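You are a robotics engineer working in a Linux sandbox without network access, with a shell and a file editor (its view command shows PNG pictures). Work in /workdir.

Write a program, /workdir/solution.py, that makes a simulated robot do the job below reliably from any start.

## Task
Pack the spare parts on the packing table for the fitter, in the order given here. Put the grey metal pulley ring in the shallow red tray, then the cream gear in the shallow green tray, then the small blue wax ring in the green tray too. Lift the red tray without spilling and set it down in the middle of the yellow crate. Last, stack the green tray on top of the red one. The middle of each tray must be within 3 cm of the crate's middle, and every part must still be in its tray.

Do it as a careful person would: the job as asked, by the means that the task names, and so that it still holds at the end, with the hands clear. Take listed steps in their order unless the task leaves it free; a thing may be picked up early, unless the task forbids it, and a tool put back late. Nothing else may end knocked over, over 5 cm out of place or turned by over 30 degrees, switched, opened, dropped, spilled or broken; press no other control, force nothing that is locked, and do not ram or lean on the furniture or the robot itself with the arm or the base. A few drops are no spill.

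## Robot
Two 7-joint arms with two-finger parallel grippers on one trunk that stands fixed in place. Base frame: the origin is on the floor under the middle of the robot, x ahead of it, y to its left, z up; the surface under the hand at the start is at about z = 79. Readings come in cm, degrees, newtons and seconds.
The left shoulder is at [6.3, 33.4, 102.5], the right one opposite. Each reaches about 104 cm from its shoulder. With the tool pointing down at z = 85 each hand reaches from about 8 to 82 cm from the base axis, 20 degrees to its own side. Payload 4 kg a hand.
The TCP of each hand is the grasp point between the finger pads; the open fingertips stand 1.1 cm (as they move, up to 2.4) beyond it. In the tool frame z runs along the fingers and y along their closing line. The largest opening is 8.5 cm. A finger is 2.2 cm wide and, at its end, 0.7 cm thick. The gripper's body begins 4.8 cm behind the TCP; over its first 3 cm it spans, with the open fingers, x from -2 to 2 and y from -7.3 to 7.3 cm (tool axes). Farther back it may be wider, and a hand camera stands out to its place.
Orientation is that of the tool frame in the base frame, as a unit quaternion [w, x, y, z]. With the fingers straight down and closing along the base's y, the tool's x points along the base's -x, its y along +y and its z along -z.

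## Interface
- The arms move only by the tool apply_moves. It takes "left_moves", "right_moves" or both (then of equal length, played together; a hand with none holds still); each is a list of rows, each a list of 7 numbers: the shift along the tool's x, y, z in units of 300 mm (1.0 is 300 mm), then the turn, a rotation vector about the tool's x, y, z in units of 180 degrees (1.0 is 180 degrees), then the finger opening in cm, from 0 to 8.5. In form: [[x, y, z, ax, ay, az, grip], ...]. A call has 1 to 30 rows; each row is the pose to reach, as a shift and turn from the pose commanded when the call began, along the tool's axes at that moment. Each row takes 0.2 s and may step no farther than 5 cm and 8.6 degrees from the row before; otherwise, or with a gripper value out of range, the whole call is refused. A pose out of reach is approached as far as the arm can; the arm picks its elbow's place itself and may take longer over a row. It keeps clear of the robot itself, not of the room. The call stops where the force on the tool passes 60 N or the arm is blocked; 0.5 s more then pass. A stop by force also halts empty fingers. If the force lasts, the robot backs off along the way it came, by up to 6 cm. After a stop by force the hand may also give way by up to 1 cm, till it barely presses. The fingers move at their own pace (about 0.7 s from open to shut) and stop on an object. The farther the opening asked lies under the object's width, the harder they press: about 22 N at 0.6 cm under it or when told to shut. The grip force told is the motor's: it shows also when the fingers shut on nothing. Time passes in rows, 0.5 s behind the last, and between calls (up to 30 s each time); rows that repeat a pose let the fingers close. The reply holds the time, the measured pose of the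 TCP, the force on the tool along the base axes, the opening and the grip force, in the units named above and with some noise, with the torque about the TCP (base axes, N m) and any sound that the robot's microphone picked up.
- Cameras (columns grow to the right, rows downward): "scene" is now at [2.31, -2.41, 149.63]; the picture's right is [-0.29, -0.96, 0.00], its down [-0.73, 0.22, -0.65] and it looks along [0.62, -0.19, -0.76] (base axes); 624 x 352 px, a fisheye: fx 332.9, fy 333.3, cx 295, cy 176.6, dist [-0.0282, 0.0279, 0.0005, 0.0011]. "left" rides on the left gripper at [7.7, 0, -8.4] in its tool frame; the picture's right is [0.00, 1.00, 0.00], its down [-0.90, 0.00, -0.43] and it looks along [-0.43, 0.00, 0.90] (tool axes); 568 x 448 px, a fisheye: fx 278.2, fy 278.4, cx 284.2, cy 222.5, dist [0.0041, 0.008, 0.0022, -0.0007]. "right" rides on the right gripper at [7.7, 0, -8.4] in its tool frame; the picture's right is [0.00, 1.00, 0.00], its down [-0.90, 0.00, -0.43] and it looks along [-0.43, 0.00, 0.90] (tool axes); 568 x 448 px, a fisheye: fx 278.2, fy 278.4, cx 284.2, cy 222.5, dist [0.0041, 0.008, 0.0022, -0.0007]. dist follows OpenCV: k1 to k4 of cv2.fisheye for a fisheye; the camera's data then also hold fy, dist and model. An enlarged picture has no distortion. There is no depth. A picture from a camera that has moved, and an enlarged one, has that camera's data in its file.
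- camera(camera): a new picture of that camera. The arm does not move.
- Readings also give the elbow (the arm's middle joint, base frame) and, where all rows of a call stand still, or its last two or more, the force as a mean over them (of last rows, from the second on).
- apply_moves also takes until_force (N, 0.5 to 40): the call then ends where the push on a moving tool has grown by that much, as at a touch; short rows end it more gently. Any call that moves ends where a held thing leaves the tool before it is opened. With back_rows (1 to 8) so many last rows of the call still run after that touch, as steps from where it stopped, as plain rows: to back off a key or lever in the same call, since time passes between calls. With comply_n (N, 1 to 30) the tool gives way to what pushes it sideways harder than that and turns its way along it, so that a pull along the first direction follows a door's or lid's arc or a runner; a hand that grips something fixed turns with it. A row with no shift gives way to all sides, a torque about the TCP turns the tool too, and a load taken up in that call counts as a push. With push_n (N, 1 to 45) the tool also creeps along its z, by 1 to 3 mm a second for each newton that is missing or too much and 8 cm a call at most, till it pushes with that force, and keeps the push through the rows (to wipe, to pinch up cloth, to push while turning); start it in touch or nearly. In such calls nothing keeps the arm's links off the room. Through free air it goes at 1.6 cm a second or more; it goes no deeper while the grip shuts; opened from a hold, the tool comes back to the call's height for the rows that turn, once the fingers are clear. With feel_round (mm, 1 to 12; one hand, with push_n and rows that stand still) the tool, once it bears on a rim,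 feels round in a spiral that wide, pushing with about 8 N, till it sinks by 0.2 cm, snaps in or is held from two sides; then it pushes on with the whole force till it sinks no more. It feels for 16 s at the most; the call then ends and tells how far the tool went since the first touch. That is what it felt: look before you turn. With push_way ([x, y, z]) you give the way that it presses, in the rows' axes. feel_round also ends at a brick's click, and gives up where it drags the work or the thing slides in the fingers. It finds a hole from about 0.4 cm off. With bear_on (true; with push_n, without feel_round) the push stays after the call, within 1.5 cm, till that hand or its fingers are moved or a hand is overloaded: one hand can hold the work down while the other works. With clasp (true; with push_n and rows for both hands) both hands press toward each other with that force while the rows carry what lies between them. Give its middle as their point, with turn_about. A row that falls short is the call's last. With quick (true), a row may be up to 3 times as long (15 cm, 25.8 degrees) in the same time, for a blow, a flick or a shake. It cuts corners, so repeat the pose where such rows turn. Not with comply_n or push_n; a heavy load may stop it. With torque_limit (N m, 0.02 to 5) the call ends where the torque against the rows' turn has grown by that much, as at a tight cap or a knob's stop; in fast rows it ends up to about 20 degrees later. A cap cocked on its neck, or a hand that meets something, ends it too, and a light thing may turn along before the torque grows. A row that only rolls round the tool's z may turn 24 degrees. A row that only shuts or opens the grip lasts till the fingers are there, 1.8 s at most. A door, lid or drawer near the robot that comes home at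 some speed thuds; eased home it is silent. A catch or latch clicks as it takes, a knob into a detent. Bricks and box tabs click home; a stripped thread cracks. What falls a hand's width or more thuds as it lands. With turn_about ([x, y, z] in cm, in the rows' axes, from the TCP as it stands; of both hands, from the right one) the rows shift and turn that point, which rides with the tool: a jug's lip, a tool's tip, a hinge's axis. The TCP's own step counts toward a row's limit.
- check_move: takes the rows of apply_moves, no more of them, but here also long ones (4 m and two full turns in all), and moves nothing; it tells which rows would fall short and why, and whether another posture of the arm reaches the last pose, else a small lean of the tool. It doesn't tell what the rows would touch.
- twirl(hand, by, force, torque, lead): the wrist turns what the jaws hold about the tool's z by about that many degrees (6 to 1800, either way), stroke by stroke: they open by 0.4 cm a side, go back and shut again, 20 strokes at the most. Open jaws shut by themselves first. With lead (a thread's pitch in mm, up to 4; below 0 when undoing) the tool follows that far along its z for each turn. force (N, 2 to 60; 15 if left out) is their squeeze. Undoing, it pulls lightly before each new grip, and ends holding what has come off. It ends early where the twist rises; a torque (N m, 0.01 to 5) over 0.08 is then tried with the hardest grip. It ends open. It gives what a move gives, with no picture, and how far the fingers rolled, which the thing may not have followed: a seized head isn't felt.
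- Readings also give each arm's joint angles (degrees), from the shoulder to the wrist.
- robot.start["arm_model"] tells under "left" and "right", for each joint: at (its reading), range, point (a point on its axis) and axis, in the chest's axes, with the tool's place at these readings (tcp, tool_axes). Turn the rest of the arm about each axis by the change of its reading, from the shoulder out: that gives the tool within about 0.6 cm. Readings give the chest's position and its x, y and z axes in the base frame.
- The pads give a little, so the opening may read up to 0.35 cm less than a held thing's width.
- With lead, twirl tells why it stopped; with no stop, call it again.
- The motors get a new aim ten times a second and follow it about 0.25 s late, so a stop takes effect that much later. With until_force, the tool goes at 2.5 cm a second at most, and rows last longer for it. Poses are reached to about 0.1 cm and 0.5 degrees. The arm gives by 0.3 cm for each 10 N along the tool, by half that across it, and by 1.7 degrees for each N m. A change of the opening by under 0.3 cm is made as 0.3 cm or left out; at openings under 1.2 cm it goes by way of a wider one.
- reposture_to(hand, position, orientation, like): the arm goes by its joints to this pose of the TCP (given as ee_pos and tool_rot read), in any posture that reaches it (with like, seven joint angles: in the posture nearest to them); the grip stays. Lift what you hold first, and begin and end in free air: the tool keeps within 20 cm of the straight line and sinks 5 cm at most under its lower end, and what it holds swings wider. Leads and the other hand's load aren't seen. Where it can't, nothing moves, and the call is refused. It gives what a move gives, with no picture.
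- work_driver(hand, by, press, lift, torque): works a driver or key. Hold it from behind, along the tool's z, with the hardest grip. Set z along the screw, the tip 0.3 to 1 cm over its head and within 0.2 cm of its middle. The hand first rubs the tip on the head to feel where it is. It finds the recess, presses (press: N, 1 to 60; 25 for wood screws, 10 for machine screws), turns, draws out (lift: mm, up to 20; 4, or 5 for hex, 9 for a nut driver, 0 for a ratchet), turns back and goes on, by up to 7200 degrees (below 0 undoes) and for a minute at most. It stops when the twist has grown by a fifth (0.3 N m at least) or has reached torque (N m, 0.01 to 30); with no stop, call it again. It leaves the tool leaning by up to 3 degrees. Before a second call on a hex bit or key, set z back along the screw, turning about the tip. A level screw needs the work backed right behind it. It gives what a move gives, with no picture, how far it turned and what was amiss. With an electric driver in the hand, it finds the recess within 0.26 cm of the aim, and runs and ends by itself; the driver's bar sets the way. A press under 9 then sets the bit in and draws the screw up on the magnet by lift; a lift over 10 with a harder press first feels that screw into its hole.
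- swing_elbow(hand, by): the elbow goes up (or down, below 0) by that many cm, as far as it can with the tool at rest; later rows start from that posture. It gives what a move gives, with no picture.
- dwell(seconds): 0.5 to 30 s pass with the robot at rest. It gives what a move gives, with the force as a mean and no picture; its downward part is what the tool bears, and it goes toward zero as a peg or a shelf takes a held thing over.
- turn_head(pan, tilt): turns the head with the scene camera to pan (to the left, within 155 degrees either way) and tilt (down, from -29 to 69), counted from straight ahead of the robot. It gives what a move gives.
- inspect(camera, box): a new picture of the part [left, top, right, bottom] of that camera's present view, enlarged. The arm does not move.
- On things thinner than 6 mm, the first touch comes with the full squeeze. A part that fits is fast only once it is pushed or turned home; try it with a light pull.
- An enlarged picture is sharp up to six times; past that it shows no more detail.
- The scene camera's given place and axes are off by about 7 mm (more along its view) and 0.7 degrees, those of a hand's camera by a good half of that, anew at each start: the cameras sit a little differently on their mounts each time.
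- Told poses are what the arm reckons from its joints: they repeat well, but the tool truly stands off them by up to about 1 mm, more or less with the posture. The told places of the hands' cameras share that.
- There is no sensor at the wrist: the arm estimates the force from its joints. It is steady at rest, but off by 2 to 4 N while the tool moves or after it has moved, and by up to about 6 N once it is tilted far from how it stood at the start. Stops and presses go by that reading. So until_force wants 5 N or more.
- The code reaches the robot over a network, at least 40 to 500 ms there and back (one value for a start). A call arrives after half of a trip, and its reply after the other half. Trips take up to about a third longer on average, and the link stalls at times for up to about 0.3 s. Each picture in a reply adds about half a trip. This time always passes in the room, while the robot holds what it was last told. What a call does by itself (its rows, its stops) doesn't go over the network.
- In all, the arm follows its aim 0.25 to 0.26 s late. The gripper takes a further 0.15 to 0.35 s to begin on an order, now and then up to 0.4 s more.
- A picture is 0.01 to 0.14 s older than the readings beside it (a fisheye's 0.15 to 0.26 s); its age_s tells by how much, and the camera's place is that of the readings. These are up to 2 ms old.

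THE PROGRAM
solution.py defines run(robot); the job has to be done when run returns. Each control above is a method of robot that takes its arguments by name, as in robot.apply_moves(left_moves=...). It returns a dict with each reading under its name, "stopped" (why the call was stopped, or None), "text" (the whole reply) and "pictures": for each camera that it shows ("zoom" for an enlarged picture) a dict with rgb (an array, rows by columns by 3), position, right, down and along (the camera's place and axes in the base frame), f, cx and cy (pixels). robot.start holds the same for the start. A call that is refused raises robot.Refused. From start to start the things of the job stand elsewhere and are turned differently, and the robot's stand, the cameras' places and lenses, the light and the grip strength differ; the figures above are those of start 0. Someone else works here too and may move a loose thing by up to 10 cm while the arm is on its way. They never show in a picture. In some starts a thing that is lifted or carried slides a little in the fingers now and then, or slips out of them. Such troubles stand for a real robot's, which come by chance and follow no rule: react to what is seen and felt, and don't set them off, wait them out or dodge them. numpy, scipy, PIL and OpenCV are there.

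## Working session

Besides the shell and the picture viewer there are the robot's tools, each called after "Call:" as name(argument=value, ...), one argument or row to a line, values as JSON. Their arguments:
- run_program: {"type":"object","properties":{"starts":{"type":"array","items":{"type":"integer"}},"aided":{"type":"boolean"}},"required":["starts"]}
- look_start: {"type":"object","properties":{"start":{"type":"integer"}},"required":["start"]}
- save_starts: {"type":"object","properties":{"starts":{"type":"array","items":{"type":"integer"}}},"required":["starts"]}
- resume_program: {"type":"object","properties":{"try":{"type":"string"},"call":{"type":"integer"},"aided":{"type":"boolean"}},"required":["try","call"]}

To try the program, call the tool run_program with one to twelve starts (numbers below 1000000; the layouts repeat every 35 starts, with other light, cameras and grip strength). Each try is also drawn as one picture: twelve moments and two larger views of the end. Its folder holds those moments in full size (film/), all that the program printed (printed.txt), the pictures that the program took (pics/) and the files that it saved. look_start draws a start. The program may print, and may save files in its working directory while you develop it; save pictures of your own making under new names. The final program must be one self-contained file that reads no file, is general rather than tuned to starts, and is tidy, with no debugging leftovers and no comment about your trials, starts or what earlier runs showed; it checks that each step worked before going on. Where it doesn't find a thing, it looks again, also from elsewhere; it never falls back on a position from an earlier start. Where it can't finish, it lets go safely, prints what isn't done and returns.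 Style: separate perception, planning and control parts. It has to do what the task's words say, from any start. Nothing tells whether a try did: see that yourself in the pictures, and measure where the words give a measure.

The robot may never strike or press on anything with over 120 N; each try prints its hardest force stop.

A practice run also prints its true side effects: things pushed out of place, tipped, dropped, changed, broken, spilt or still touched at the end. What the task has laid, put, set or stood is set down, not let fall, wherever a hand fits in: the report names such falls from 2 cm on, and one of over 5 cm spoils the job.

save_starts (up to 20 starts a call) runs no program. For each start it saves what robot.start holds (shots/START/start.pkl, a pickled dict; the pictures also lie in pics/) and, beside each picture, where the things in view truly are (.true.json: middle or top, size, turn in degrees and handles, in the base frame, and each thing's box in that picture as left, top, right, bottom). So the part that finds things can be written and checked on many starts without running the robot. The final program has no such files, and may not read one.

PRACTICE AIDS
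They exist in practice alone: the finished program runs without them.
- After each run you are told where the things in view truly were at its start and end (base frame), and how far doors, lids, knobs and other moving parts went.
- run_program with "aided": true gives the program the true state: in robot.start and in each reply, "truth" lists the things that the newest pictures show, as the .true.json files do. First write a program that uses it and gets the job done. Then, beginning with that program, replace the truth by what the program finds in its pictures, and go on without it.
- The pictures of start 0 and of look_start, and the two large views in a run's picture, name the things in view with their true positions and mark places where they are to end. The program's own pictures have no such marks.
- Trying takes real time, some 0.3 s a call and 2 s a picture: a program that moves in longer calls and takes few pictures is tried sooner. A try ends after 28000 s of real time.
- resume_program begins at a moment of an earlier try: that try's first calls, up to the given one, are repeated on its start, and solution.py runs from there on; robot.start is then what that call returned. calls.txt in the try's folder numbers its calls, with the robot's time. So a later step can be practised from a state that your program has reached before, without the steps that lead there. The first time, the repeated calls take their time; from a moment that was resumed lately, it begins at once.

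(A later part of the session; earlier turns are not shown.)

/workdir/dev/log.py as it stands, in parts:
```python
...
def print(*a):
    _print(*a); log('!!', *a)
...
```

```bash
cd /workdir && cat src/b_see.py
```

```text
# ======================================================================================
# Perception
# ======================================================================================


def disc(radius):
    size = 2 * int(round(radius)) + 1
    return cv2.getStructuringElement(cv2.MORPH_ELLIPSE, (size, size))


def grown(mask, radius):
    return cv2.dilate(mask.astype(np.uint8), disc(radius)) > 0


def cleaned(mask, radius):
    """The mask without its specks and thin lines."""
    return cv2.morphologyEx(mask.astype(np.uint8), cv2.MORPH_OPEN, disc(radius)) > 0


def distance_to(mask):
    return cv2.distanceTransform((~mask).astype(np.uint8), cv2.DIST_L2, 5)


def at_the_edge(mask):
    """Those blobs of a mask that reach the picture's edge."""
    _, labels = cv2.connectedComponents(np.pad(mask, 1, constant_values=True).astype(np.uint8))
    return (labels == labels[0, 0])[1:-1, 1:-1]


def sample(image, pixels):
    """The image's values at a grid of pixel positions; zero outside it."""
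    return cv2.remap(image, pixels.astype(np.float32), None, cv2.INTER_LINEAR)


def plane_grid(area, z, step):
    """Points on a level plane; rows run along x and columns along y."""
    x, y = np.meshgrid(*(np.arange(low, high, step) for low, high in area), indexing="ij")
    return np.stack([x, y, np.full_like(x, z)], axis=-1)


def area_around(point, half):
    return [(point[0] - half, point[0] + half), (point[1] - half, point[1] + half)]


class Camera:
    """What is learnt about one camera: its colour cast and how it really sits on its mount."""

    def __init__(self, name):
        self.name = name
        self.cast = None
        self.mount = np.zeros(6)
        self.spread = np.repeat((0.7, 0.7) if name == "scene" else (0.4, 0.4), 3)
        self.calibrated = False


class View:
    """One picture, balanced so that the table is white, with its camera's geometry.

    The robot's limbs may hide anything in it, and the crate's rim may hide the trays; both are given as balls.
    """

    def __init__(self, camera, picture, limbs, rim):
        self.camera = camera
        self.told = Pose(picture["position"], Rotation.from_matrix(
            np.array([picture["right"], picture["down"], picture["along"]]).T).as_matrix())
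        self.focal = np.array([picture["f"], picture.get("fy", picture["f"])])
        self.centre = np.array([picture["cx"], picture["cy"]])
        self.angles = np.linspace(0, 1.5, 600)
        if "dist" in picture:
            self.radii = self.angles * np.polyval([*picture["dist"][::-1], 1], self.angles ** 2)
        else:
            self.radii = np.tan(self.angles)
        raw = np.asarray(picture["rgb"], np.float32)
        self.size = np.array(raw.shape[1::-1])
        on_limbs = self._cover(limbs)
        self.rgb = self._balance(raw, on_limbs)
        smooth = cv2.GaussianBlur(self.rgb, (0, 0), 0.8)
        self.brightness = smooth.max(axis=2)
        self.saturation = 1 - smooth.min(axis=2) / (self.brightness + 1e-3)
        self.hidden = on_limbs | at_the_edge(cleaned(self.brightness < 0.2, 4))   # the black fingers and corners
        self.patches = {box: self._patch(box, box.colour(*np.moveaxis(smooth, 2, 0))) for box in BOXES}
        self._in_front = {CRATE: [self.patches[RED], self.patches[GREEN]],
                          RED: [self.patches[GREEN], self._cover(rim)], GREEN: [self._cover(rim)]}
        self._outlines = {}

    @property
    def pose(self):
        return self.told.nudged(self.camera.mount)

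    def project(self, points):
        local = self.pose.local(points)
        off_axis = length(local[..., :2]) + 1e-9
        radius = np.interp(np.arctan2(off_axis, local[..., 2]), self.angles, self.radii)
        return self.centre + self.focal * local[..., :2] * (radius / off_axis)[..., None]

    def rays(self, pixels):
        """Unit directions, in the camera's axes, of the rays through these pixels."""
        flat = (pixels - self.centre) / self.focal
        radius = length(flat) + 1e-9
        angle = np.interp(radius, self.radii, self.angles)
        return np.concatenate([flat * (np.sin(angle) / radius)[..., None], np.cos(angle)[..., None]], axis=-1)

    def on_plane(self, pixels, z):
        pose = self.pose
        rays = self.rays(pixels) @ pose.R.T
        return pose.p + rays * ((z - pose.p[2]) / np.minimum(rays[..., 2], -1e-3))[..., None]

    def lookup(self, mask, pixels):
        """A mask's values at pixel positions; False outside the picture."""
        index = np.round(pixels).astype(int)
        inside = np.all((index >= 0) & (index < self.size), axis=-1)
        index = np.clip(index, 0, self.size - 1)
        return inside & mask[index[..., 1], index[..., 0]]

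    def _cover(self, shape):
        """The pixels that a set of balls (x, y, z, radius) covers."""
        mask = np.zeros(self.size[::-1], np.uint8)
        local = self.pose.local(shape[:, :3])
        for ball, pixel, ahead, distance in zip(shape, self.project(shape[:, :3]), local[:, 2], length(local)):
            if ahead > 0 and distance > 1.5 * ball[3]:
                radius = 1.1 * self.focal[0] * np.arcsin(ball[3] / distance)
                cv2.circle(mask, tuple(int(v) for v in pixel), int(radius), 1, -1)
        return mask > 0

    def _balance(self, raw, on_limbs):
        """Takes out the camera's colour cast, which stays, and its exposure, which varies."""
        pixels = self.project(plane_grid(((26, 100), (-65, 65)), TABLE_Z, 1.0)).reshape(-1, 2)
        columns, rows = np.round(pixels[self.lookup(~on_limbs, pixels)]).astype(int).T
        colours = raw[rows, columns] if len(rows) > 200 else raw[::8, ::8].reshape(-1, 3)
        if self.camera.cast is None:
            pale = colours[(colours.min(axis=1) > 0.68 * colours.max(axis=1)) & (colours.min(axis=1) > 70)]
            if (pale.max(axis=1) < 245).sum() > 100:
                pale = pale[pale.max(axis=1) < 245]
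            white = np.median(pale, axis=0) if len(pale) else np.ones(3)
            self.camera.cast = (white / white.mean()).astype(np.float32)
        levels = (colours / self.camera.cast).max(axis=1)
        white = np.percentile(levels[levels >= 0.3 * levels.max()], 70)
        return raw / self.camera.cast / np.float32(white)

    def outline(self, box):
        """Rays, in the camera's axes, to the border of the patch that has the box's colour."""
        if box not in self._outlines:
            border = self._border(self.patches[box], np.any([self.hidden, *self._in_front[box]], axis=0))
            self._outlines[box] = self.rays(border[self._outermost(self.patches[box], border)])
        return self._outlines[box]

    def _outermost(self, patch, border):
        """Which points of a border lie near the patch's hull, and so not round a label or a thing in front."""
        if not len(border):
            return np.zeros(0, bool)
        pixels = np.argwhere(patch & grown(~patch, 1))[:, ::-1]
        hull = cv2.convexHull(self.on_plane(pixels, TABLE_Z)[:, :2].astype(np.float32))
        return np.array([cv2.pointPolygonTest(hull, point, True) < 1.5
                         for point in self.on_plane(border, TABLE_Z)[:, :2].tolist()])

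    def _patch(self, box, mask):
        """The largest blob of the box's colour over the table, with the blobs that lie close by."""
        _, labels, stats, middles = cv2.connectedComponentsWithStats(cleaned(mask, 1).astype(np.uint8))
        places = self.on_plane(middles, TABLE_Z + box.height / 2)[:, :2]
        low, high = np.array(WORK_AREA).T
        areas = stats[:, cv2.CC_STAT_AREA] * np.all((places > low) & (places < high), axis=1)
        areas[0] = 0
        near = length(places - places[areas.argmax()]) < 1.8 * box.half[0]
        return (near & (areas > max(60, 0.03 * areas.max())))[labels]

    def _border(self, patch, hidden):
        """Points on a patch's outer border, to a fraction of a pixel, where nothing hides it."""
        contours, _ = cv2.findContours(patch.astype(np.uint8), cv2.RETR_EXTERNAL, cv2.CHAIN_APPROX_NONE)
        if not contours:
            return np.zeros((0, 2))
        points = np.concatenate(contours)[:, 0]
        points = points[::max(1, len(points) // 300)]
        soft = cv2.GaussianBlur(cv2.drawContours(np.zeros(patch.shape, np.float32), contours, -1, 1, -1), (0, 0), 2)
        normals = -np.stack([cv2.Sobel(soft, -1, 1, 0), cv2.Sobel(soft, -1, 0, 1)], -1)[points[:, 1], points[:, 0]]
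        normals /= length(normals)[:, None] + 1e-9
        steps = np.arange(-1.5, 4.1, 0.25)
        tracks = points[:, None] + steps[:, None] * normals[:, None]
        colours = sample(self.rgb, tracks)
        contrast = colours[:, 0] - colours[:, -1]
        share = np.einsum("nsc,nc->ns", colours - colours[:, -1:], contrast) / (length(contrast)[:, None] ** 2 + 1e-6)
        crossing = steps[0] + 0.25 * (np.clip((share - 0.5) * 4 + 0.5, 0, 1).sum(axis=1) - 0.5)
        clear = self.lookup(~grown(hidden, 2), tracks).all(axis=1) & (length(contrast) > 0.3)
        return (points + crossing[:, None] * normals)[clear]


# ---- trays and crate: their outline is fitted to the border of their colour ----

SIDES = np.array([(1, 0), (-1, 0), (0, 1), (0, -1)])


def side_gaps(box, pose, eye, rays):
    """How far each ray passes outside each of the box's four sides, and the angle that 1 cm spans there."""
    origin, rays = pose.local(eye.p), rays @ (eye.R.T @ pose.R)
    fall = np.minimum(rays[:, 2], -1e-3)
    outward, heights = box.profile.T
    ranges = (heights[:, None] - origin[2]) / fall
    across = rays[:, :2] @ SIDES.T
    gaps = SIDES @ origin[:2] + ranges[..., None] * across - np.repeat(box.half, 2) - outward[:, None, None]
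    return gaps.min(axis=0), -fall[:, None] / np.hypot(fall[:, None], across) / ranges[0][:, None]


def outline_errors(box, pose, view, eye=None):
    """How many pixels each border point lies outside the box's outline, and by which side it lies."""
    gaps, scale = side_gaps(box, pose, eye or view.pose, view.outline(box))
    errors = gaps * scale * view.focal[0]
    return errors.max(axis=1), errors.argmax(axis=1)


def softened(errors, scale):
    """Errors whose squares grow ever more slowly beyond the scale, so that stray points count little."""
    return np.sign(errors) * scale * np.sqrt(np.log1p((errors / scale) ** 2))


def solve(residuals, count, steps):
    """Least squares from zero, first lenient toward large errors and then strict."""
    values = np.zeros(count)
    for scale in (4.0, 0.8):
        values = least_squares(residuals, values, args=(scale,), method="lm", max_nfev=steps * (count + 1)).x
    return values


def fit_box(box, pose, views, spread, pivot=None):
    """The pose that fits the views best; spread tells how freely it may shift and turn about the pivot."""
    spread = np.asarray(spread, float)
    free = spread > 0
    pivot = pivot or pose
    offset = pivot.inverse() @ pose

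    def changed(values):
        change = np.zeros(6)
        change[free] = values * spread[free]
        return pivot.nudged(change) @ offset

    def residuals(values, scale):
        errors = [softened(outline_errors(box, changed(values), view)[0], scale) for view in views]
        return np.concatenate([*errors, 2 * values])

    return changed(solve(residuals, free.sum(), 25))


def guess_box(box, view, z):
    """Two rough level poses, crosswise to each other, with the box pushed up against the border of its colour."""
    eye, guesses = view.pose, []
    for heading in range(0, 180, 3):
        frame = Pose.level(0, 0, z, heading)
        gaps, _ = side_gaps(box, frame, eye, view.outline(box))
        reach = np.percentile(gaps, 97, axis=0)
        for x, y in itertools.product(*((high, -low, (high - low) / 2) for high, low in reach.reshape(2, 2))):
            errors = (gaps - SIDES @ (x, y)).max(axis=1)
            guesses.append((np.exp(-(errors / 0.8) ** 2).sum() - 2 * (errors > 1.5).sum(), heading, x, y))
    best = max(guesses)
    other = max(guess for guess in guesses if abs(wrap(guess[1] - best[1], 180)) > 45)
    return [Pose.level(0, 0, z, heading) @ Pose((x, y, 0)) for _, heading, x, y in (best, other)]


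class Sighting:
    """How well a box's pose agrees with one view."""

    def __init__(self, box, pose, view):
        self.box, self.pose, self.view = box, pose, view
        self.range = length(pose.p - view.pose.p)
        errors, sides = outline_errors(box, pose, view)
        tolerance = 1.5 if view.camera.calibrated else 2.5
        on_edge = np.abs(errors) < tolerance
        self.score = on_edge.mean() - 2 * (errors > 2 * tolerance).mean()
        rays = view.outline(box) @ view.pose.R.T
        drop = (pose.p[2] + box.height - view.pose.p[2]) / np.minimum(rays[:, 2], -1e-3)
        rim = pose.local(view.pose.p + rays * drop[:, None])
        self.seen = np.array([len(np.unique(np.round(rim[on_edge & (sides == side), 1 - side // 2])))
                              for side in range(4)])   # cm of each side that lie on the border

    @property
    def fits(self):
        return self.score > 0.45 and self.seen.sum() >= 10

    @property
    def pinned(self):
        """An end and a flank are seen, so that the box cannot slide either way."""
        return self.fits and min(self.seen[:2].max(), self.seen[2:].max()) >= self.box.half[0] / 2

    @property
    def certain(self):
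        """Enough is seen to tell the box's length from its width, too."""
        return self.pinned and ((self.seen >= 5).sum() >= 3 or self.seen.max() > 2 * self.box.half[1] + 4)


def sight_box(box, view, floor, expected=None):
    """Finds a box; floor tells its height at a place. A part of it will do where it was expected."""
    if len(view.outline(box)) < 30:
        return None
    rise = 0 if view.camera.calibrated else 1

    def standing(pose, shift, twist):
        level = Pose.level(*pose.p[:2], floor(pose.p), pose.heading)
        return Sighting(box, fit_box(box, level, [view], (shift, shift, rise, 0, 0, twist)), view)

    guesses = guess_box(box, view, floor(guess_box(box, view, TABLE_Z)[0].p))
    best = max((standing(guess, 10, 30) for guess in guesses), key=lambda sighting: sighting.score)
    trusted = best.certain and abs(best.pose.p[2] - floor(best.pose.p)) < 4
    if expected is not None:
        followed = standing(expected, 1, 3)
        if followed.pinned and followed.score > best.score - 0.1 and length(followed.pose.p - expected.p) < 3:
            best, trusted = followed, True
    if box is not CRATE and view.camera.calibrated and best.score < 0.8:
        leaning = max((Sighting(box, fit_box(box, guess, [view], (5, 5, 3, 15, 15, 15)), view) for guess in guesses),
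                      key=lambda sighting: sighting.score)
        if leaning.certain and leaning.seen.min() >= 5 and leaning.score > max(0.8, best.score + 0.15):
            best, trusted = leaning, True
    return best if trusted else None


def sight_hold(box, tool, hold, views):
    """The tool's pose in the frame of a tray that it holds; the tray may have slid and tipped in the fingers."""
    views = [view for view in views if len(view.outline(box)) >= 30]
    if not views:
        return hold
    side = np.sign(hold.inverse().p[1])
    starts = [tool.nudged((0, 0, 0, side * tipped, 0, 0)) @ hold.inverse() for tipped in (0, -15, 15, 35)]
    fits = [fit_box(box, start, views, (2.0, 0.15, 1.5, 5.0, 10.0, 1.5), tool) for start in starts]
    best = max(fits, key=lambda pose: sum(Sighting(box, pose, view).score for view in views))
    return best.inverse() @ tool if any(Sighting(box, best, view).pinned for view in views) else hold


def adjust(sightings):
    """The cameras' mounts and the boxes' poses by which the sightings agree best, and each sighting's error."""
    cameras = list({s.view.camera: None for s in sightings})
    poses = {s.box: Pose.level(*s.pose.p[:2], TABLE_Z, s.pose.heading)
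             for s in sorted(sightings, key=lambda s: s.score * s.seen.sum())}
    split = 6 * len(cameras)

    def explain(values):
        mounts = {camera: change * camera.spread for camera, change in zip(cameras, values[:split].reshape(-1, 6))}
        boxes = {box: poses[box].nudged((x, y, 0, 0, 0, angle))
                 for box, (x, y, angle) in zip(poses, values[split:].reshape(-1, 3))}
        errors = [outline_errors(s.box, boxes[s.box], s.view, s.view.told.nudged(mounts[s.view.camera]))[0]
                  for s in sightings]
        return mounts, boxes, errors

    def residuals(values, scale):
        return np.concatenate([softened(np.concatenate(explain(values)[2]), scale), 4 * values[:split]])

    mounts, boxes, errors = explain(solve(residuals, split + 3 * len(poses), 12))
    return mounts, boxes, [np.median(np.abs(error)) for error in errors]


def calibrate(sightings):
    """Sets the cameras' mounts from those sightings that agree; returns the boxes' poses, or None if too few do."""
    sightings = list(sightings)
    while True:
        tray_views = Counter(s.view.camera.name for s in sightings if s.box is not CRATE)
        if min(tray_views[hand] for hand in HANDS) < 2 or not tray_views["scene"]:
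            return None
        mounts, poses, errors = adjust(sightings)
        if max(errors) < 1.0:
            break
        del sightings[np.argmax(errors)]
    for camera, mount in mounts.items():
        camera.mount, camera.calibrated = mount, True
    return poses


# ---- the parts: round edges of known size about a face of known colour ----

def part_scores(part, view, grid, step):
    """For each point of a grid at the height of the part's top: how much it looks like the part's middle."""
    pixels = view.project(grid)
    image = sample(view.rgb, pixels)
    visible = view.lookup(~view.hidden, pixels).astype(np.float32)
    reach = np.arange(-int(part.radius / step) - 3, int(part.radius / step) + 4) * step
    x, y = np.meshgrid(reach, reach, indexing="ij")
    radius, angle = np.hypot(x, y), np.arctan2(y, x)

    def mean(values, weights, phase=1):
        return cv2.filter2D(values, -1, (weights * phase / weights.sum()).astype(np.float32))

    blur = max(step, 0.18 if part is GEAR else 0.07)
    smooth = cv2.GaussianBlur(image, (0, 0), 0.8 * blur / step)
    along_x, along_y = (slope * (blur / step) for slope in np.gradient(smooth, axis=(0, 1)))
    usable = cv2.erode(visible, disc(2 * blur / step))
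    weight = usable / ((along_x ** 2 + along_y ** 2).sum(axis=2) + 0.03 ** 2)
    even, odd = (along_x ** 2 - along_y ** 2).sum(axis=2) * weight, 2 * (along_x * along_y).sum(axis=2) * weight
    rings = [np.exp(-0.5 * ((radius - circle) / blur) ** 2) for circle in part.circles]
    roundness = sum(mean(even, ring, np.cos(2 * angle)) + mean(odd, ring, np.sin(2 * angle)) for ring in rings)

    on_face = (radius > part.face[0]) & (radius < part.face[1])
    red, green, blue = np.moveaxis(mean(image, on_face), 2, 0)
    level = (red + green + blue) / 3 + 1e-3
    colour = np.stack([level, (red - blue) / level, (green - (red + blue) / 2) / level], axis=-1)
    likeness = np.exp(-0.5 * length((colour - part.colour) / (0.25, part.sheen, 0.12)) ** 2)
    hollow = np.clip((1 - mean(image.mean(axis=2), radius < part.hole) / level) / 0.25, 0, 1)
    return np.maximum(roundness, 0) / len(rings) * likeness * hollow * (mean(visible, on_face) > 0.7)


def best_match(part, view, area, floor_z, step):
    """The likeliest place of the part within an area, on a floor at floor_z, and its score."""
    margin = part.radius + 3 * step
    grid = plane_grid([(low - margin, high + margin) for low, high in area], floor_z + part.height, step)
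    inner = (slice(int(margin / step), -int(margin / step)),) * 2
    scores, grid = part_scores(part, view, grid, step)[inner], grid[inner]
    index = np.unravel_index(scores.argmax(), scores.shape)
    return grid[index] - part.height * UP, float(scores[index])
```

```bash
cd /workdir && cat src/c_world.py
```

```text
# ---- what is known about the table ----

def rim_gap(box, pose, points):
    """How far points lie outside the middle line of a box's rim, seen from above; negative inside."""
    over = np.abs(pose.local(points)[..., :2]) - box.half - (LIP - WALL) / 2
    return length(np.maximum(over, 0)) + np.minimum(over.max(axis=-1), 0)


def aligned(pose, like):
    """A box looks the same after half a turn; this is the one of its two poses that is nearer to like."""
    return pose.nudged((0, 0, 0, 0, 0, 180 * round(wrap(like.heading - pose.heading) / 180)))


class World:
    """The poses of the job's things, and the space that other objects take up."""

    def __init__(self):
        self.poses = {}
        self._cells = np.array([plane_grid(WORK_AREA, TABLE_Z + z, 2.0) for z in range(1, 12, 2)])   # in layers
        self._coloured = np.zeros(self._cells.shape[:3], bool)
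        self._empty = np.zeros(self._cells.shape[:3], bool)
        self._clutter = None

    def boxes_under(self, thing, point):
        """The boxes that would bear the thing at this point."""
        lower = BOXES if thing in PARTS else BOXES[:BOXES.index(thing)]
        return [box for box in lower if box in self.poses and rim_gap(box, self.poses[box], point) < 0]

    def floor(self, thing, point):
        """The height at which the thing would rest at this point."""
        return max([TABLE_Z] + [self.poses[box].p[2] + seat(thing, box) for box in self.boxes_under(thing, point)])

    def rests_in(self, thing, box):
        return (thing in self.poses and box in self.boxes_under(thing, self.poses[thing].p)
                and self.poses[thing].p[2] > self.poses[box].p[2] + WALL / 2)

    def contents(self, thing):
        return [other for other in self.poses if self.rests_in(other, thing)]

    def rim(self):
        """Balls (x, y, z, radius) along the crate's rim."""
        if CRATE not in self.poses:
            return np.zeros((0, 4))
        x, y = np.add(CRATE.half, (LIP - WALL) / 2)
        corners = [(*corner, CRATE.height) for corner in ((x, y), (-x, y), (-x, -y), (x, -y), (x, y))]
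        points = np.concatenate([np.linspace(a, b, 50) for a, b in zip(corners, corners[1:])])
        return balls(self.poses[CRATE].place(points), 0.9)

    def update(self, thing, pose):
        """Notes a thing's pose. What rests in it goes along if it has really moved."""
        old, moved = self.poses.get(thing), {}
        if old is not None and thing in BOXES:
            pose = aligned(pose, old)
            if has_moved(old, pose):
                moved = {other: pose @ old.inverse() @ self.poses[other] for other in self.contents(thing)}
        for other, new in {thing: pose, **moved}.items():
            self.poses[other] = new if other in BOXES else Pose(new.p)

    def spot(self, thing, view):
        """Seeks a thing in a view and notes where it is; tells whether it was seen."""
        if thing in BOXES:
            sighting = self.sight(thing, view)
            pose = sighting and sighting.pose
        else:
            pose = self._sight_part(thing, view)
        if pose is not None:
            self.update(thing, pose)
        return pose is not None

    def notice_moves(self, view, boxes):
        """Notes those of these boxes that a view shows to have moved."""
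        for box in boxes:
            sighting = box in self.poses and self.sight(box, view)
            if sighting and sighting.certain and has_moved(self.poses[box], aligned(sighting.pose, self.poses[box])):
                self.update(box, sighting.pose)

    def sight(self, box, view):
        sighting = sight_box(box, view, lambda point: self.floor(box, point), self.poses.get(box))
        return sighting if sighting and (view.camera.name == "scene" or sighting.range < 55) else None

    def _sight_part(self, part, view):
        """The head's camera gives a hint only. For a hand's camera, a weak match will do where it was expected."""
        if view.camera.name == "scene":
            place, score = best_match(part, view, WORK_AREA, TABLE_Z, 0.3)
            return Pose((*place[:2], self.floor(part, place))) if score > 0.3 else None
        eye, expected = view.pose.p, self.poses.get(part)
        matches = [best_match(part, view, area_around(eye, min(32, 1.4 * (eye[2] - z))), z, 0.2)
                   for z in {TABLE_Z, expected.p[2] if expected else TABLE_Z}]
        options = [(max(matches, key=lambda match: match[1])[0], 3.0, part.least)]
        if expected:
            options.append((expected.p, 1.0, 0.6 * part.least))
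        for near, span, least in options:
            z = self.floor(part, near)
            place, score = best_match(part, view, area_around(near, span), z, 0.2)
            if score > least:
                return Pose(best_match(part, view, area_around(place, 0.5), z, 0.05)[0])
        return None

    def carve(self, view):
        """Other objects show by their strong colours; where bare table shows, the space before it is empty."""
        boxes = grown(np.any(list(view.patches.values()), axis=0), 3)
        coloured = cleaned((view.saturation > 0.58) & (view.brightness > 0.3) & ~boxes & ~view.hidden, 2)
        bare = (view.saturation < 0.2) & (view.brightness > 0.5) & ~view.hidden
        centimetre = view.focal[0] / (view.pose.p[2] - TABLE_Z)
        depth = distance_to(distance_to(coloured) > 5.5 * centimetre) / centimetre - 5.5   # bridges pale labels
        pixels = view.project(self._cells)
        over_table = view.on_plane(pixels, TABLE_Z)[..., 0] > TABLE_FRONT
        self._coloured |= view.lookup(depth > 0, pixels) & over_table
        self._empty |= view.lookup(bare & (depth < -1), pixels)
        self._clutter = None

    @property
    def clutter(self):
        if self._clutter is None:
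            taken = self._coloured & ~self._empty
            taken[2:] = np.logical_and.accumulate(taken[2:])   # what is high up rests on something
            for box in BOXES:
                if box in self.poses:
                    taken &= rim_gap(box, self.poses[box], self._cells) > 2
            self._clutter = cKDTree(self._cells[taken])
        return self._clutter

    def clearance(self, points, moving=None):
        """The distance from each point to the nearest obstacle, but for the thing that is being moved."""
        gaps = [points[..., 0] - ROBOT_FRONT, self.clutter.query(points, distance_upper_bound=12)[0] - 1]
        exempt = [moving, *self.contents(moving)]
        for thing, pose in self.poses.items():
            if thing in exempt:
                continue
            if thing in BOXES:
                aside = np.abs(rim_gap(thing, pose, points)) - (LIP + WALL) / 2
            else:
                aside = length(points[..., :2] - pose.p[:2]) - thing.radius
            gaps.append(np.hypot(np.maximum(aside, 0), np.maximum(pose.local(points)[..., 2] - thing.height, 0)))
        return np.min(gaps, axis=0)

    def is_placed(self, thing):
        if not self.rests_in(thing, GOALS[thing]):
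            return False
        if thing in PARTS:
            return True
        pose = self.poses[thing]
        return (length((pose.p - self.poses[CRATE].p)[:2]) < CENTRE_TOLERANCE and pose.tilt < 3
                and abs(pose.p[2] - self.floor(thing, pose.p)) < 0.7)
```

```bash
cd /workdir && python3 -c "
from PIL import Image
import glob
fs=sorted(glob.glob('runs/027_start26/pics/*_right.png'))
print(fs)
sel=['063','065','074','076','085']
ims=[Image.open(f'runs/027_start26/pics/{s}_right.png') for s in ['065','076']]
W=sum(i.width for i in ims)
o=Image.new('RGB',(W,ims[0].height))
x=0
for i in ims: o.paste(i,(x,0)); x+=i.width
o=o.resize((int(W*1.5),int(ims[0].height*1.5)),Image.LANCZOS)
o.save('dev/gearflip.png')
"; grep -n "camera" runs/027_start26/calls.txt | sed -n 14,26p
```

```text
['runs/027_start26/pics/000_right.png', 'runs/027_start26/pics/011_right.png', 'runs/027_start26/pics/014_right.png', 'runs/027_start26/pics/016_right.png', 'runs/027_start26/pics/046_right.png', 'runs/027_start26/pics/049_right.png', 'runs/027_start26/pics/051_right.png', 'runs/027_start26/pics/054_right.png', 'runs/027_start26/pics/063_right.png', 'runs/027_start26/pics/065_right.png', 'runs/027_start26/pics/074_right.png', 'runs/027_start26/pics/076_right.png', 'runs/027_start26/pics/085_right.png', 'runs/027_start26/pics/087_right.png', 'runs/027_start26/pics/092_right.png', 'runs/027_start26/pics/099_right.png', 'runs/027_start26/pics/101_right.png', 'runs/027_start26/pics/103_right.png', 'runs/027_start26/pics/108_right.png', 'runs/027_start26/pics/115_right.png', 'runs/027_start26/pics/190_right.png', 'runs/027_start26/pics/193_right.png', 'runs/027_start26/pics/222_right.png', 'runs/027_start26/pics/238_right.png']
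39:39 79.2 s camera
41:41 82.0 s camera
43:43 84.8 s camera
50:50 96.5 s camera
52:52 99.3 s camera
59:59 111.8 s camera
61:61 114.6 s camera
68:68 126.4 s camera
70:70 129.4 s camera
74:74 139.1 s camera
75:75 139.3 s camera
80:80 147.9 s camera
82:82 150.8 s camera
```

View /workdir/dev/gearflip.png

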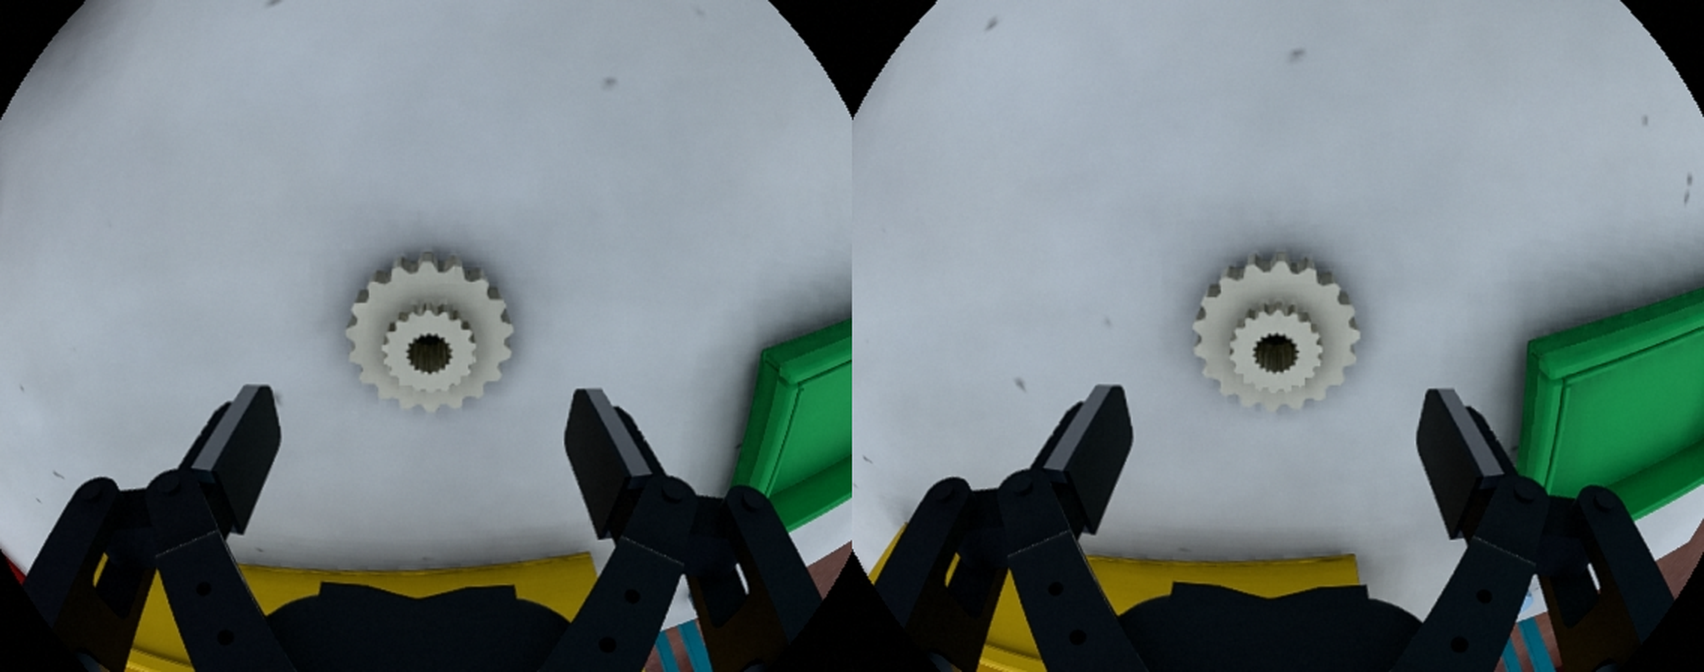

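```bash
cd /workdir && python3 -c "
from PIL import Image
ims=[Image.open(f'runs/027_start26/pics/{s}_right.png') for s in ['085','087','092','099']]
w,h=ims[0].size
o=Image.new('RGB',(2*w,2*h))
for k,i in enumerate(ims): o.paste(i,((k%2)*w,(k//2)*h))
o=o.resize((int(2*w*1.4),int(2*h*1.4)),Image.LANCZOS)
o.save('dev/gearflip2.png')
"; for r in 008_start0 009_start32 009_start8 017_start108 019_start28 020_start29 ; do echo == $r; grep -h -B2 "left the tool" runs/$r/dev.txt runs/$r/printed.txt 2>/dev/null | grep "^#" | sed -e 's/q \[[^]]*\]//' -e 's/the commanded pose is now the measured one//' | cut -c1-290; done; for r in 021_start202 021_start203; do echo == $r; cat runs/$r/printed.txt; done
```

```text
== 008_start0
#49 t116.5 R rows 7 G -> [ 73.32 -48.4   81.29] h-75 tilt10 roll 107 (model 129) w 8.51 gf 0 F [1.2, 0.1, 0.8]  
#50 t118.6 R rows 1 -> [ 73.3  -48.41  81.28] h-75 tilt10 roll 107 (model 129) w 6.32 gf 22 F [0.6, 0.3, 0.7]  
#51 t121.7 R rows 20 -> [ 58.16 -55.06  88.29] h-101 tilt10 roll 90 (model 112) w 4.35 gf 2 F [1.2, 1.1, 0.3] STOP ['stopped in row 12 (right hand): the held thing left the tool; ']
== 009_start32
#37 t77.1 R rows 11 G -> [ 73.84 -70.27  81.44] h135 tilt30 roll -21 (model -20) w 8.52 gf 0 F [-0.5, 1.5, 0.4]  
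#38 t78.8 R rows 1 -> [ 73.86 -70.27  81.42] h135 tilt30 roll -21 (model -20) w 6.36 gf 38 F [-0.6, 2.1, -0.3]  
#39 t80.2 R rows 15 -> [ 73.83 -70.24  88.48] h135 tilt30 roll -20 (model -20) w 5.07 gf 1 F [-1.6, 1.2, -1.8] STOP ['stopped in row 5 (right hand): the held thing left the tool; ']
== 009_start8
#38 t99.3 R rows 12 G -> [ 72.44 -38.77  81.  ] h165 tilt0 roll -7 (model -10) w 8.52 gf 0 F [0.6, 0.0, 0.3]  
#39 t101.6 R rows 1 -> [ 72.45 -38.78  81.06] h165 tilt0 roll -7 (model -10) w 6.31 gf 31 F [0.4, -0.1, 0.4]  
#40 t103.7 R rows 21 -> [ 72.2  -39.12  88.09] h165 tilt0 roll -7 (model -10) w 3.00 gf 2 F [0.1, 0.1, 0.9] STOP ['stopped in row 6 (right hand): the held thing left the tool; ']
#47 t117.6 R rows 11 G -> [ 74.06 -38.38  81.1 ] h180 tilt0 roll 6 (model 4) w 8.47 gf 0 F [0.7, -1.8, 0.1]  
#48 t119.6 R rows 1 -> [ 74.07 -38.39  81.18] h180 tilt0 roll 6 (model 4) w 6.31 gf 30 F [0.7, -2.0, -0.1]  
#49 t121.7 R rows 22 -> [ 74.04 -38.36  88.09] h180 tilt0 roll 6 (model 4) w 1.25 gf 0 F [-0.5, -0.1, -0.9] STOP ['stopped in row 5 (right hand): the held thing left the tool; ']
== 017_start108
#39 t91.7 R rows 11 G -> [ 71.3  -18.68  81.34] h60 tilt20 roll -111 (model -125) w 7.52 gf 0 F [-0.1, 0.6, 0.8]    
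#40 t93.5 R rows 1 -> [ 71.3  -18.68  81.43] h60 tilt20 roll -111 (model -125) w 6.27 gf 33 F [-0.2, 0.6, 1.1]    
#41 t95.1 R rows 27 -> [ 71.27 -18.72  93.38] h60 tilt20 roll -116 (model -125) w 4.16 gf 2 F [1.1, 0.5, 0.0] STOP ['stopped in row 5 (right hand): the held thing left the tool; ']  HELD [ 4.65  0.41 12.44] tilt 0
== 019_start28
#40 t98.3 R rows 11 G -> [ 77.76 -37.07  81.27] h165 tilt10 roll -20 (model -13) w 8.51 gf 0 F [-0.7, -0.3, 0.9]    
#41 t100.4 R rows 1 -> [ 77.72 -37.03  81.32] h165 tilt10 roll -20 (model -13) w 6.32 gf 29 F [-0.9, -0.8, 0.0]    
#42 t102.0 R rows 16 -> [ 77.75 -37.05  88.34] h165 tilt10 roll -19 (model -13) w 4.88 gf 1 F [-0.4, -1.4, -0.6] STOP ['stopped in row 5 (right hand): the held thing left the tool; ']  HELD [-1.46 -0.26  8.11] tilt 0
== 020_start29
#45 t97.5 R rows 11 G -> [ 75.48 -45.17  81.24] h165 tilt10 roll -8 (model -5) w 8.52 gf 0 F [-1.2, -0.1, 1.9]    
#46 t99.5 R rows 1 -> [ 75.47 -45.15  81.27] h165 tilt10 roll -8 (model -5) w 6.36 gf 27 F [-1.1, 0.1, 1.9]    
#47 t101.4 R rows 22 -> [ 74.43 -45.76  88.2 ] h164 tilt10 roll -8 (model -5) w 1.99 gf 2 F [1.7, 0.3, -0.3] STOP ['stopped in row 6 (right hand): the held thing left the tool; ']  HELD [-0.4  -0.35  8.15] tilt 0
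#54 t112.6 R rows 11 G -> [ 75.44 -45.84  81.26] h165 tilt10 roll -7 (model -5) w 8.52 gf 0 F [0.4, 0.1, -0.1]    
#55 t114.6 R rows 1 -> [ 75.44 -45.85  81.29] h165 tilt10 roll -7 (model -5) w 6.36 gf 26 F [0.2, 0.1, 0.0]    
#56 t116.2 R rows 22 -> [ 74.98 -46.08  88.35] h165 tilt10 roll -7 (model -5) w 5.24 gf 0 F [-0.1, 0.8, -1.1] STOP ['stopped in row 6 (right hand): the held thing left the tool; ']  HELD [-0.52 -0.15  8.28] tilt 0
== 021_start202
The gear: it slipped out of the fingers.
The red tray: it cannot be put in its place as it is held.
The red tray: it slipped out of the fingers.
Stopping (Impasse): the pulley ring is nowhere to be seen.
Not done: the pulley ring is not in its place at the red tray.
Not done: the red tray is not in its place at the yellow crate.
Not done: the green tray is not in its place at the red tray.
== 021_start203
The gear: it slipped out of the fingers.
The green tray: it slipped out of the fingers.
```

View /workdir/dev/gearflip2.png

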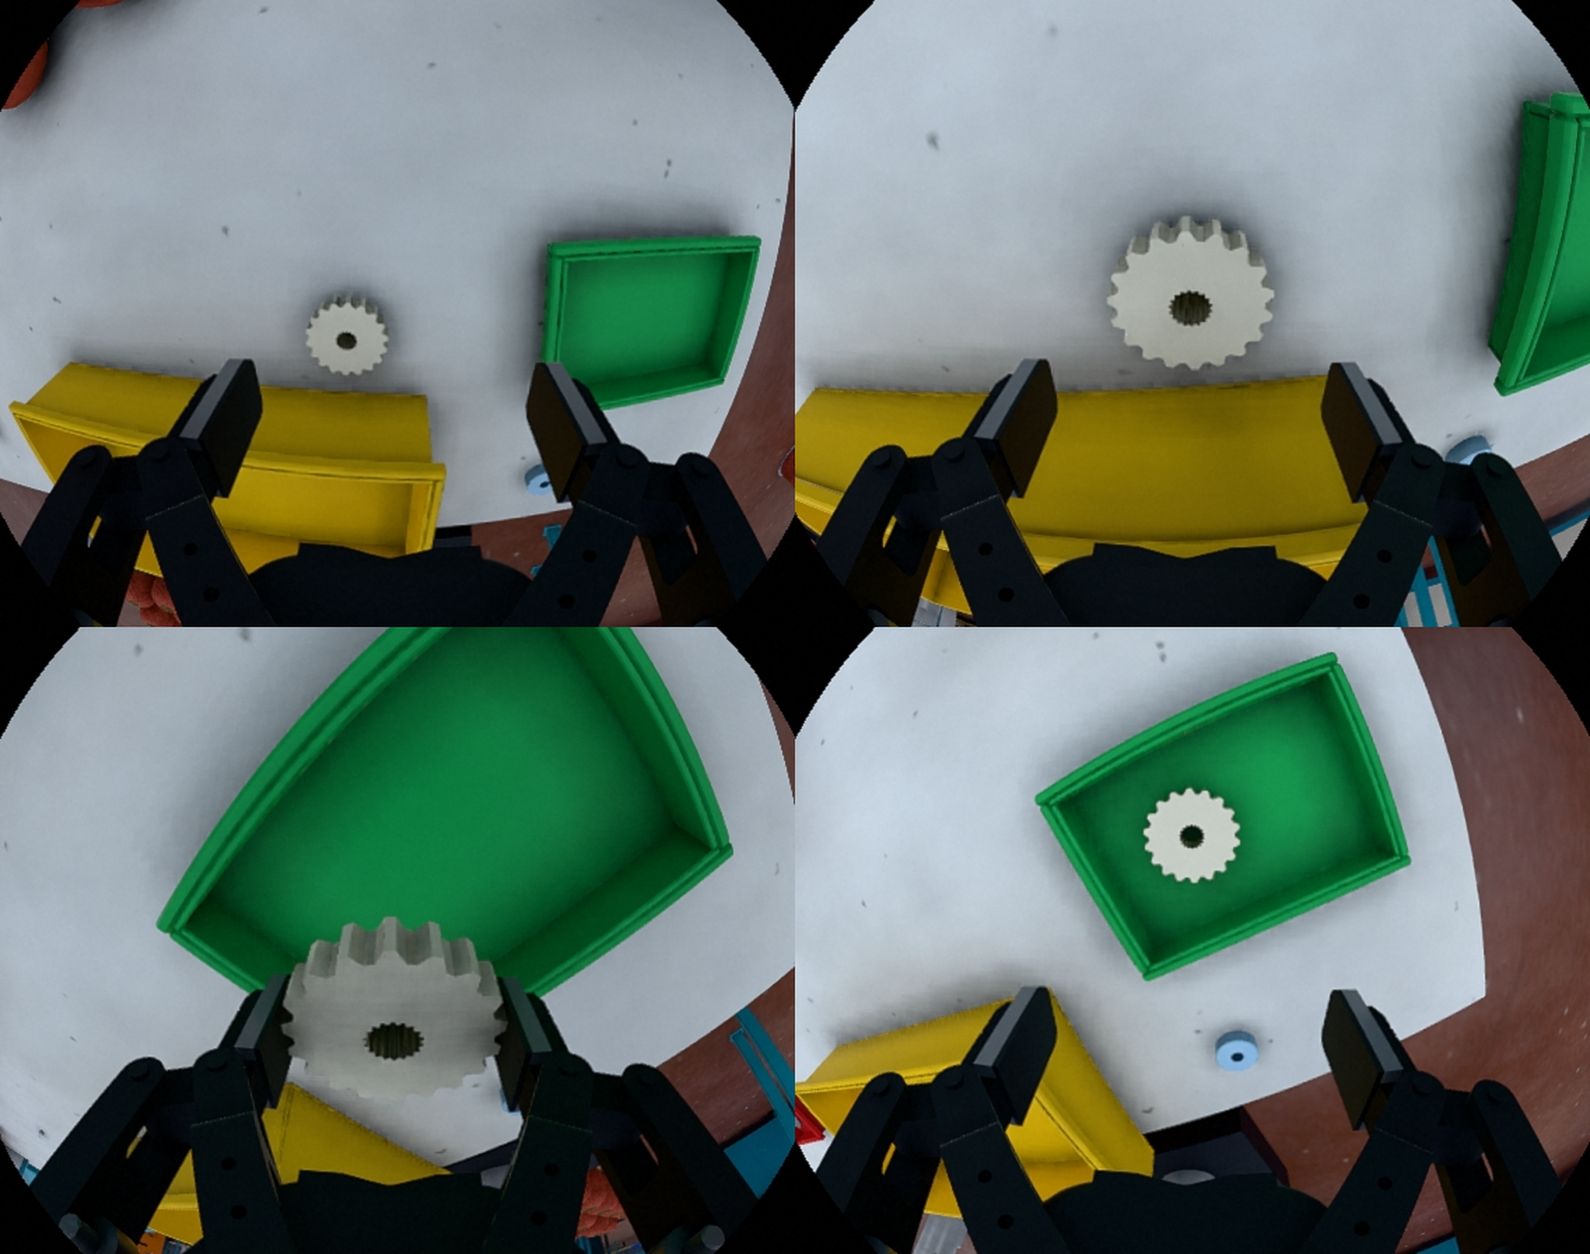

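```bash
cd /workdir && cat dev/log.py | head -120
```

```text
# ======================= development logging =======================
import time as _time, pickle as _pickle
np.set_printoptions(precision=2, suppress=True, linewidth=200)
_NAMES = {PULLEY: 'bare pulley', GEAR: 'nylon change gear', WAX: 'wax ring', RED: 'failed sample tray', GREEN: 'passed sample tray', CRATE: 'steamed yarn crate'}
_TRUE = {}
_print = print
_LOG = []
def log(*a):
    if not _LOG: _LOG.append(open('dev.txt', 'w'))
    _print(*a, file=_LOG[0], flush=True)
def print(*a):
    _print(*a); log('!!', *a)
_STATE = {'n': 0, 't': 0}


class _Spy:
    def __init__(self, robot):
        self._r, self.start, self.Refused = robot, robot.start, robot.Refused
        self._note(robot.start)

    def _note(self, rep):
        t = rep.get('truth') or []
        if isinstance(t, dict): t = t['things']
        _STATE['t'] = rep.get('time')
        for x in t:
            if 'centre' in x: _TRUE[x['name']] = x

    def __getattr__(self, name):
        def call(**kw):
            _STATE['n'] += 1
            rep = getattr(self._r, name)(**kw)
            self._note(rep)
            if name in ('apply_moves', 'reposture_to'):
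                h = kw.get('hand') or ('left' if 'left_moves' in kw else 'right')
                w, *a = rep[h + '_tool_rot']; P = Pose(rep[h + '_ee_pos'], Rotation.from_quat([*a, w]).as_matrix())
                extra = [l for l in rep['text'].split('\n') if not l.startswith(('left_', 'right_', 'chest', 'head', 'time', 'left joints allow', 'right joints allow', 'truth')) and 'as much as was asked' not in l]
                log('#%d t%.1f %s rows %d%s -> %s h%.0f tilt%.0f roll %.0f (model %.0f) w %.2f gf %.0f F %s %s %s' % (_STATE['n'], rep['time'], h[0].upper(), len(kw.get(h + '_moves', ())), ' G' if 'until_force' in kw else '', P.p, P.heading, P.tilt,
                      -SIDE[h] * rep[h + '_joint angles'][6], roll(h, P), rep[h + '_grip_width'], rep[h + '_grip_force'], rep[h + '_force'], 'STOP' if rep['stopped'] else '', [e[:300] for e in extra] or ''), 'q', np.round(rep[h + '_joint angles']).astype(int), _held(h, P))
            else:
                log('#%d %s %s' % (_STATE['n'], name, kw))
            return rep
        return call


def _held(h, P):
    g = _STATE['job'].held if 'job' in _STATE else None
    t = g and g.hand == h and _TRUE.get(_NAMES[g.thing])
    return 'HELD %s tilt %s' % (P.local(t['centre']), t.get('tilt')) if t else ''


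def _err(thing, pose):
    t = _TRUE.get(_NAMES[thing])
    if not t: return ''
    c = pose.place((0, 0, thing.height / 2))
    return 'ERR %s%s truetilt %s' % (c - t['centre'], ' yaw %.1f' % wrap(pose.heading - t['yaw'], 180) if thing in BOXES else '', t.get('tilt'))


def _patch():
    global calibrate, sight_box, best_match, sight_hold, plan_grasp, run
    spot, cal, sb, bm, fb, pg, run0 = World.spot, calibrate, sight_box, best_match, sight_hold, plan_grasp, run
    scores = []

    def bm2(*a):
        r = bm(*a); scores.append(round(r[1], 2)); return r

    def spot2(self, thing, view):
        scores.clear(); t = _time.process_time()
        ok = spot(self, thing, view)
        p = self.poses.get(thing)
        log('     spot %s by %s: %s %s cpu %.1f' % (thing.name, view.camera.name, '%s h%.1f tilt%.1f %s' % (p.p, p.heading, p.tilt, _err(thing, p)) if ok else 'NOT SEEN', scores or '', _time.process_time() - t))
        return ok

    def sb2(box, view, *a):
        s = sb(box, view, *a)
        if s and (s.range < 55 or view.camera.name == 'scene'): log('       sight %s by %s score %.2f seen %s range %.0f %s' % (box.name, view.camera.name, s.score, s.seen, s.range, _err(box, s.pose)))
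        return s

    def cal2(ss):
        t = _time.process_time(); r = cal(ss)
        log('     calibrate', 'OK' if r else 'FAILED', 'cpu %.1f' % (_time.process_time() - t))
        for c in {s.view.camera for s in ss}: log('       mount', c.name, c.mount)
        if r:
            for b, p in r.items(): log('       ', b.name, p.p, _err(b, p))
            log('       medians', [(s.view.camera.name[0], s.box.name[0], round(float(np.median(np.abs(outline_errors(s.box, r[s.box], s.view)[0]))), 2)) for s in ss])
        return r

    def fb2(box, tool, hold, views):
        r = fb(box, tool, hold, views)
        d = r.inverse() @ hold; P = tool @ r.inverse()
        log('     in hand %s: shift %s turn %s tilt %.1f %s scores %s' % (box.name, d.p, turn_vector(d.R), P.tilt, _err(box, P), [(round(float(Sighting(box, P, v).score), 2), Sighting(box, P, v).seen.tolist()) for v in views if len(v.outline(box))]))
        return r

    def pg2(world, thing, failed):
        t = _time.process_time(); g = pg(world, thing, failed)
        if g:
            T = world.poses[thing] @ g.hold
            log('     plan %s: %s at %s h%.0f tilt%.0f open %.1f room %.1f clutter %d cpu %.1f' % (thing.name, g.hand, T.p, T.heading, T.tilt, g.opening, clearances(world, [T], hand_shape(g.opening), thing)[0], world.clutter.n, _time.process_time() - t))
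        _pickle.dump(world.clutter.data, open('clutter.pkl', 'wb'))
        return g

    VIEWS = []
    vinit = View.__init__

    def vinit2(self, camera, picture, limbs, rim):
        vinit(self, camera, picture, limbs, rim)
        VIEWS.append(dict(n=_STATE['n'], camera=camera.name, position=list(picture['position']), mount=camera.mount.copy(), calibrated=camera.calibrated, cast=camera.cast, limbs=limbs, rim=rim, truth=dict(_TRUE)))
        _pickle.dump(VIEWS, open('views.pkl', 'wb'))
    View.__init__ = vinit2

    jinit = Job.__init__

    def jinit2(self, robot):
        jinit(self, robot); _STATE['job'] = self
    Job.__init__ = jinit2

    def run2(robot):
        run0(_Spy(robot))
        for n, t in _TRUE.items():
```

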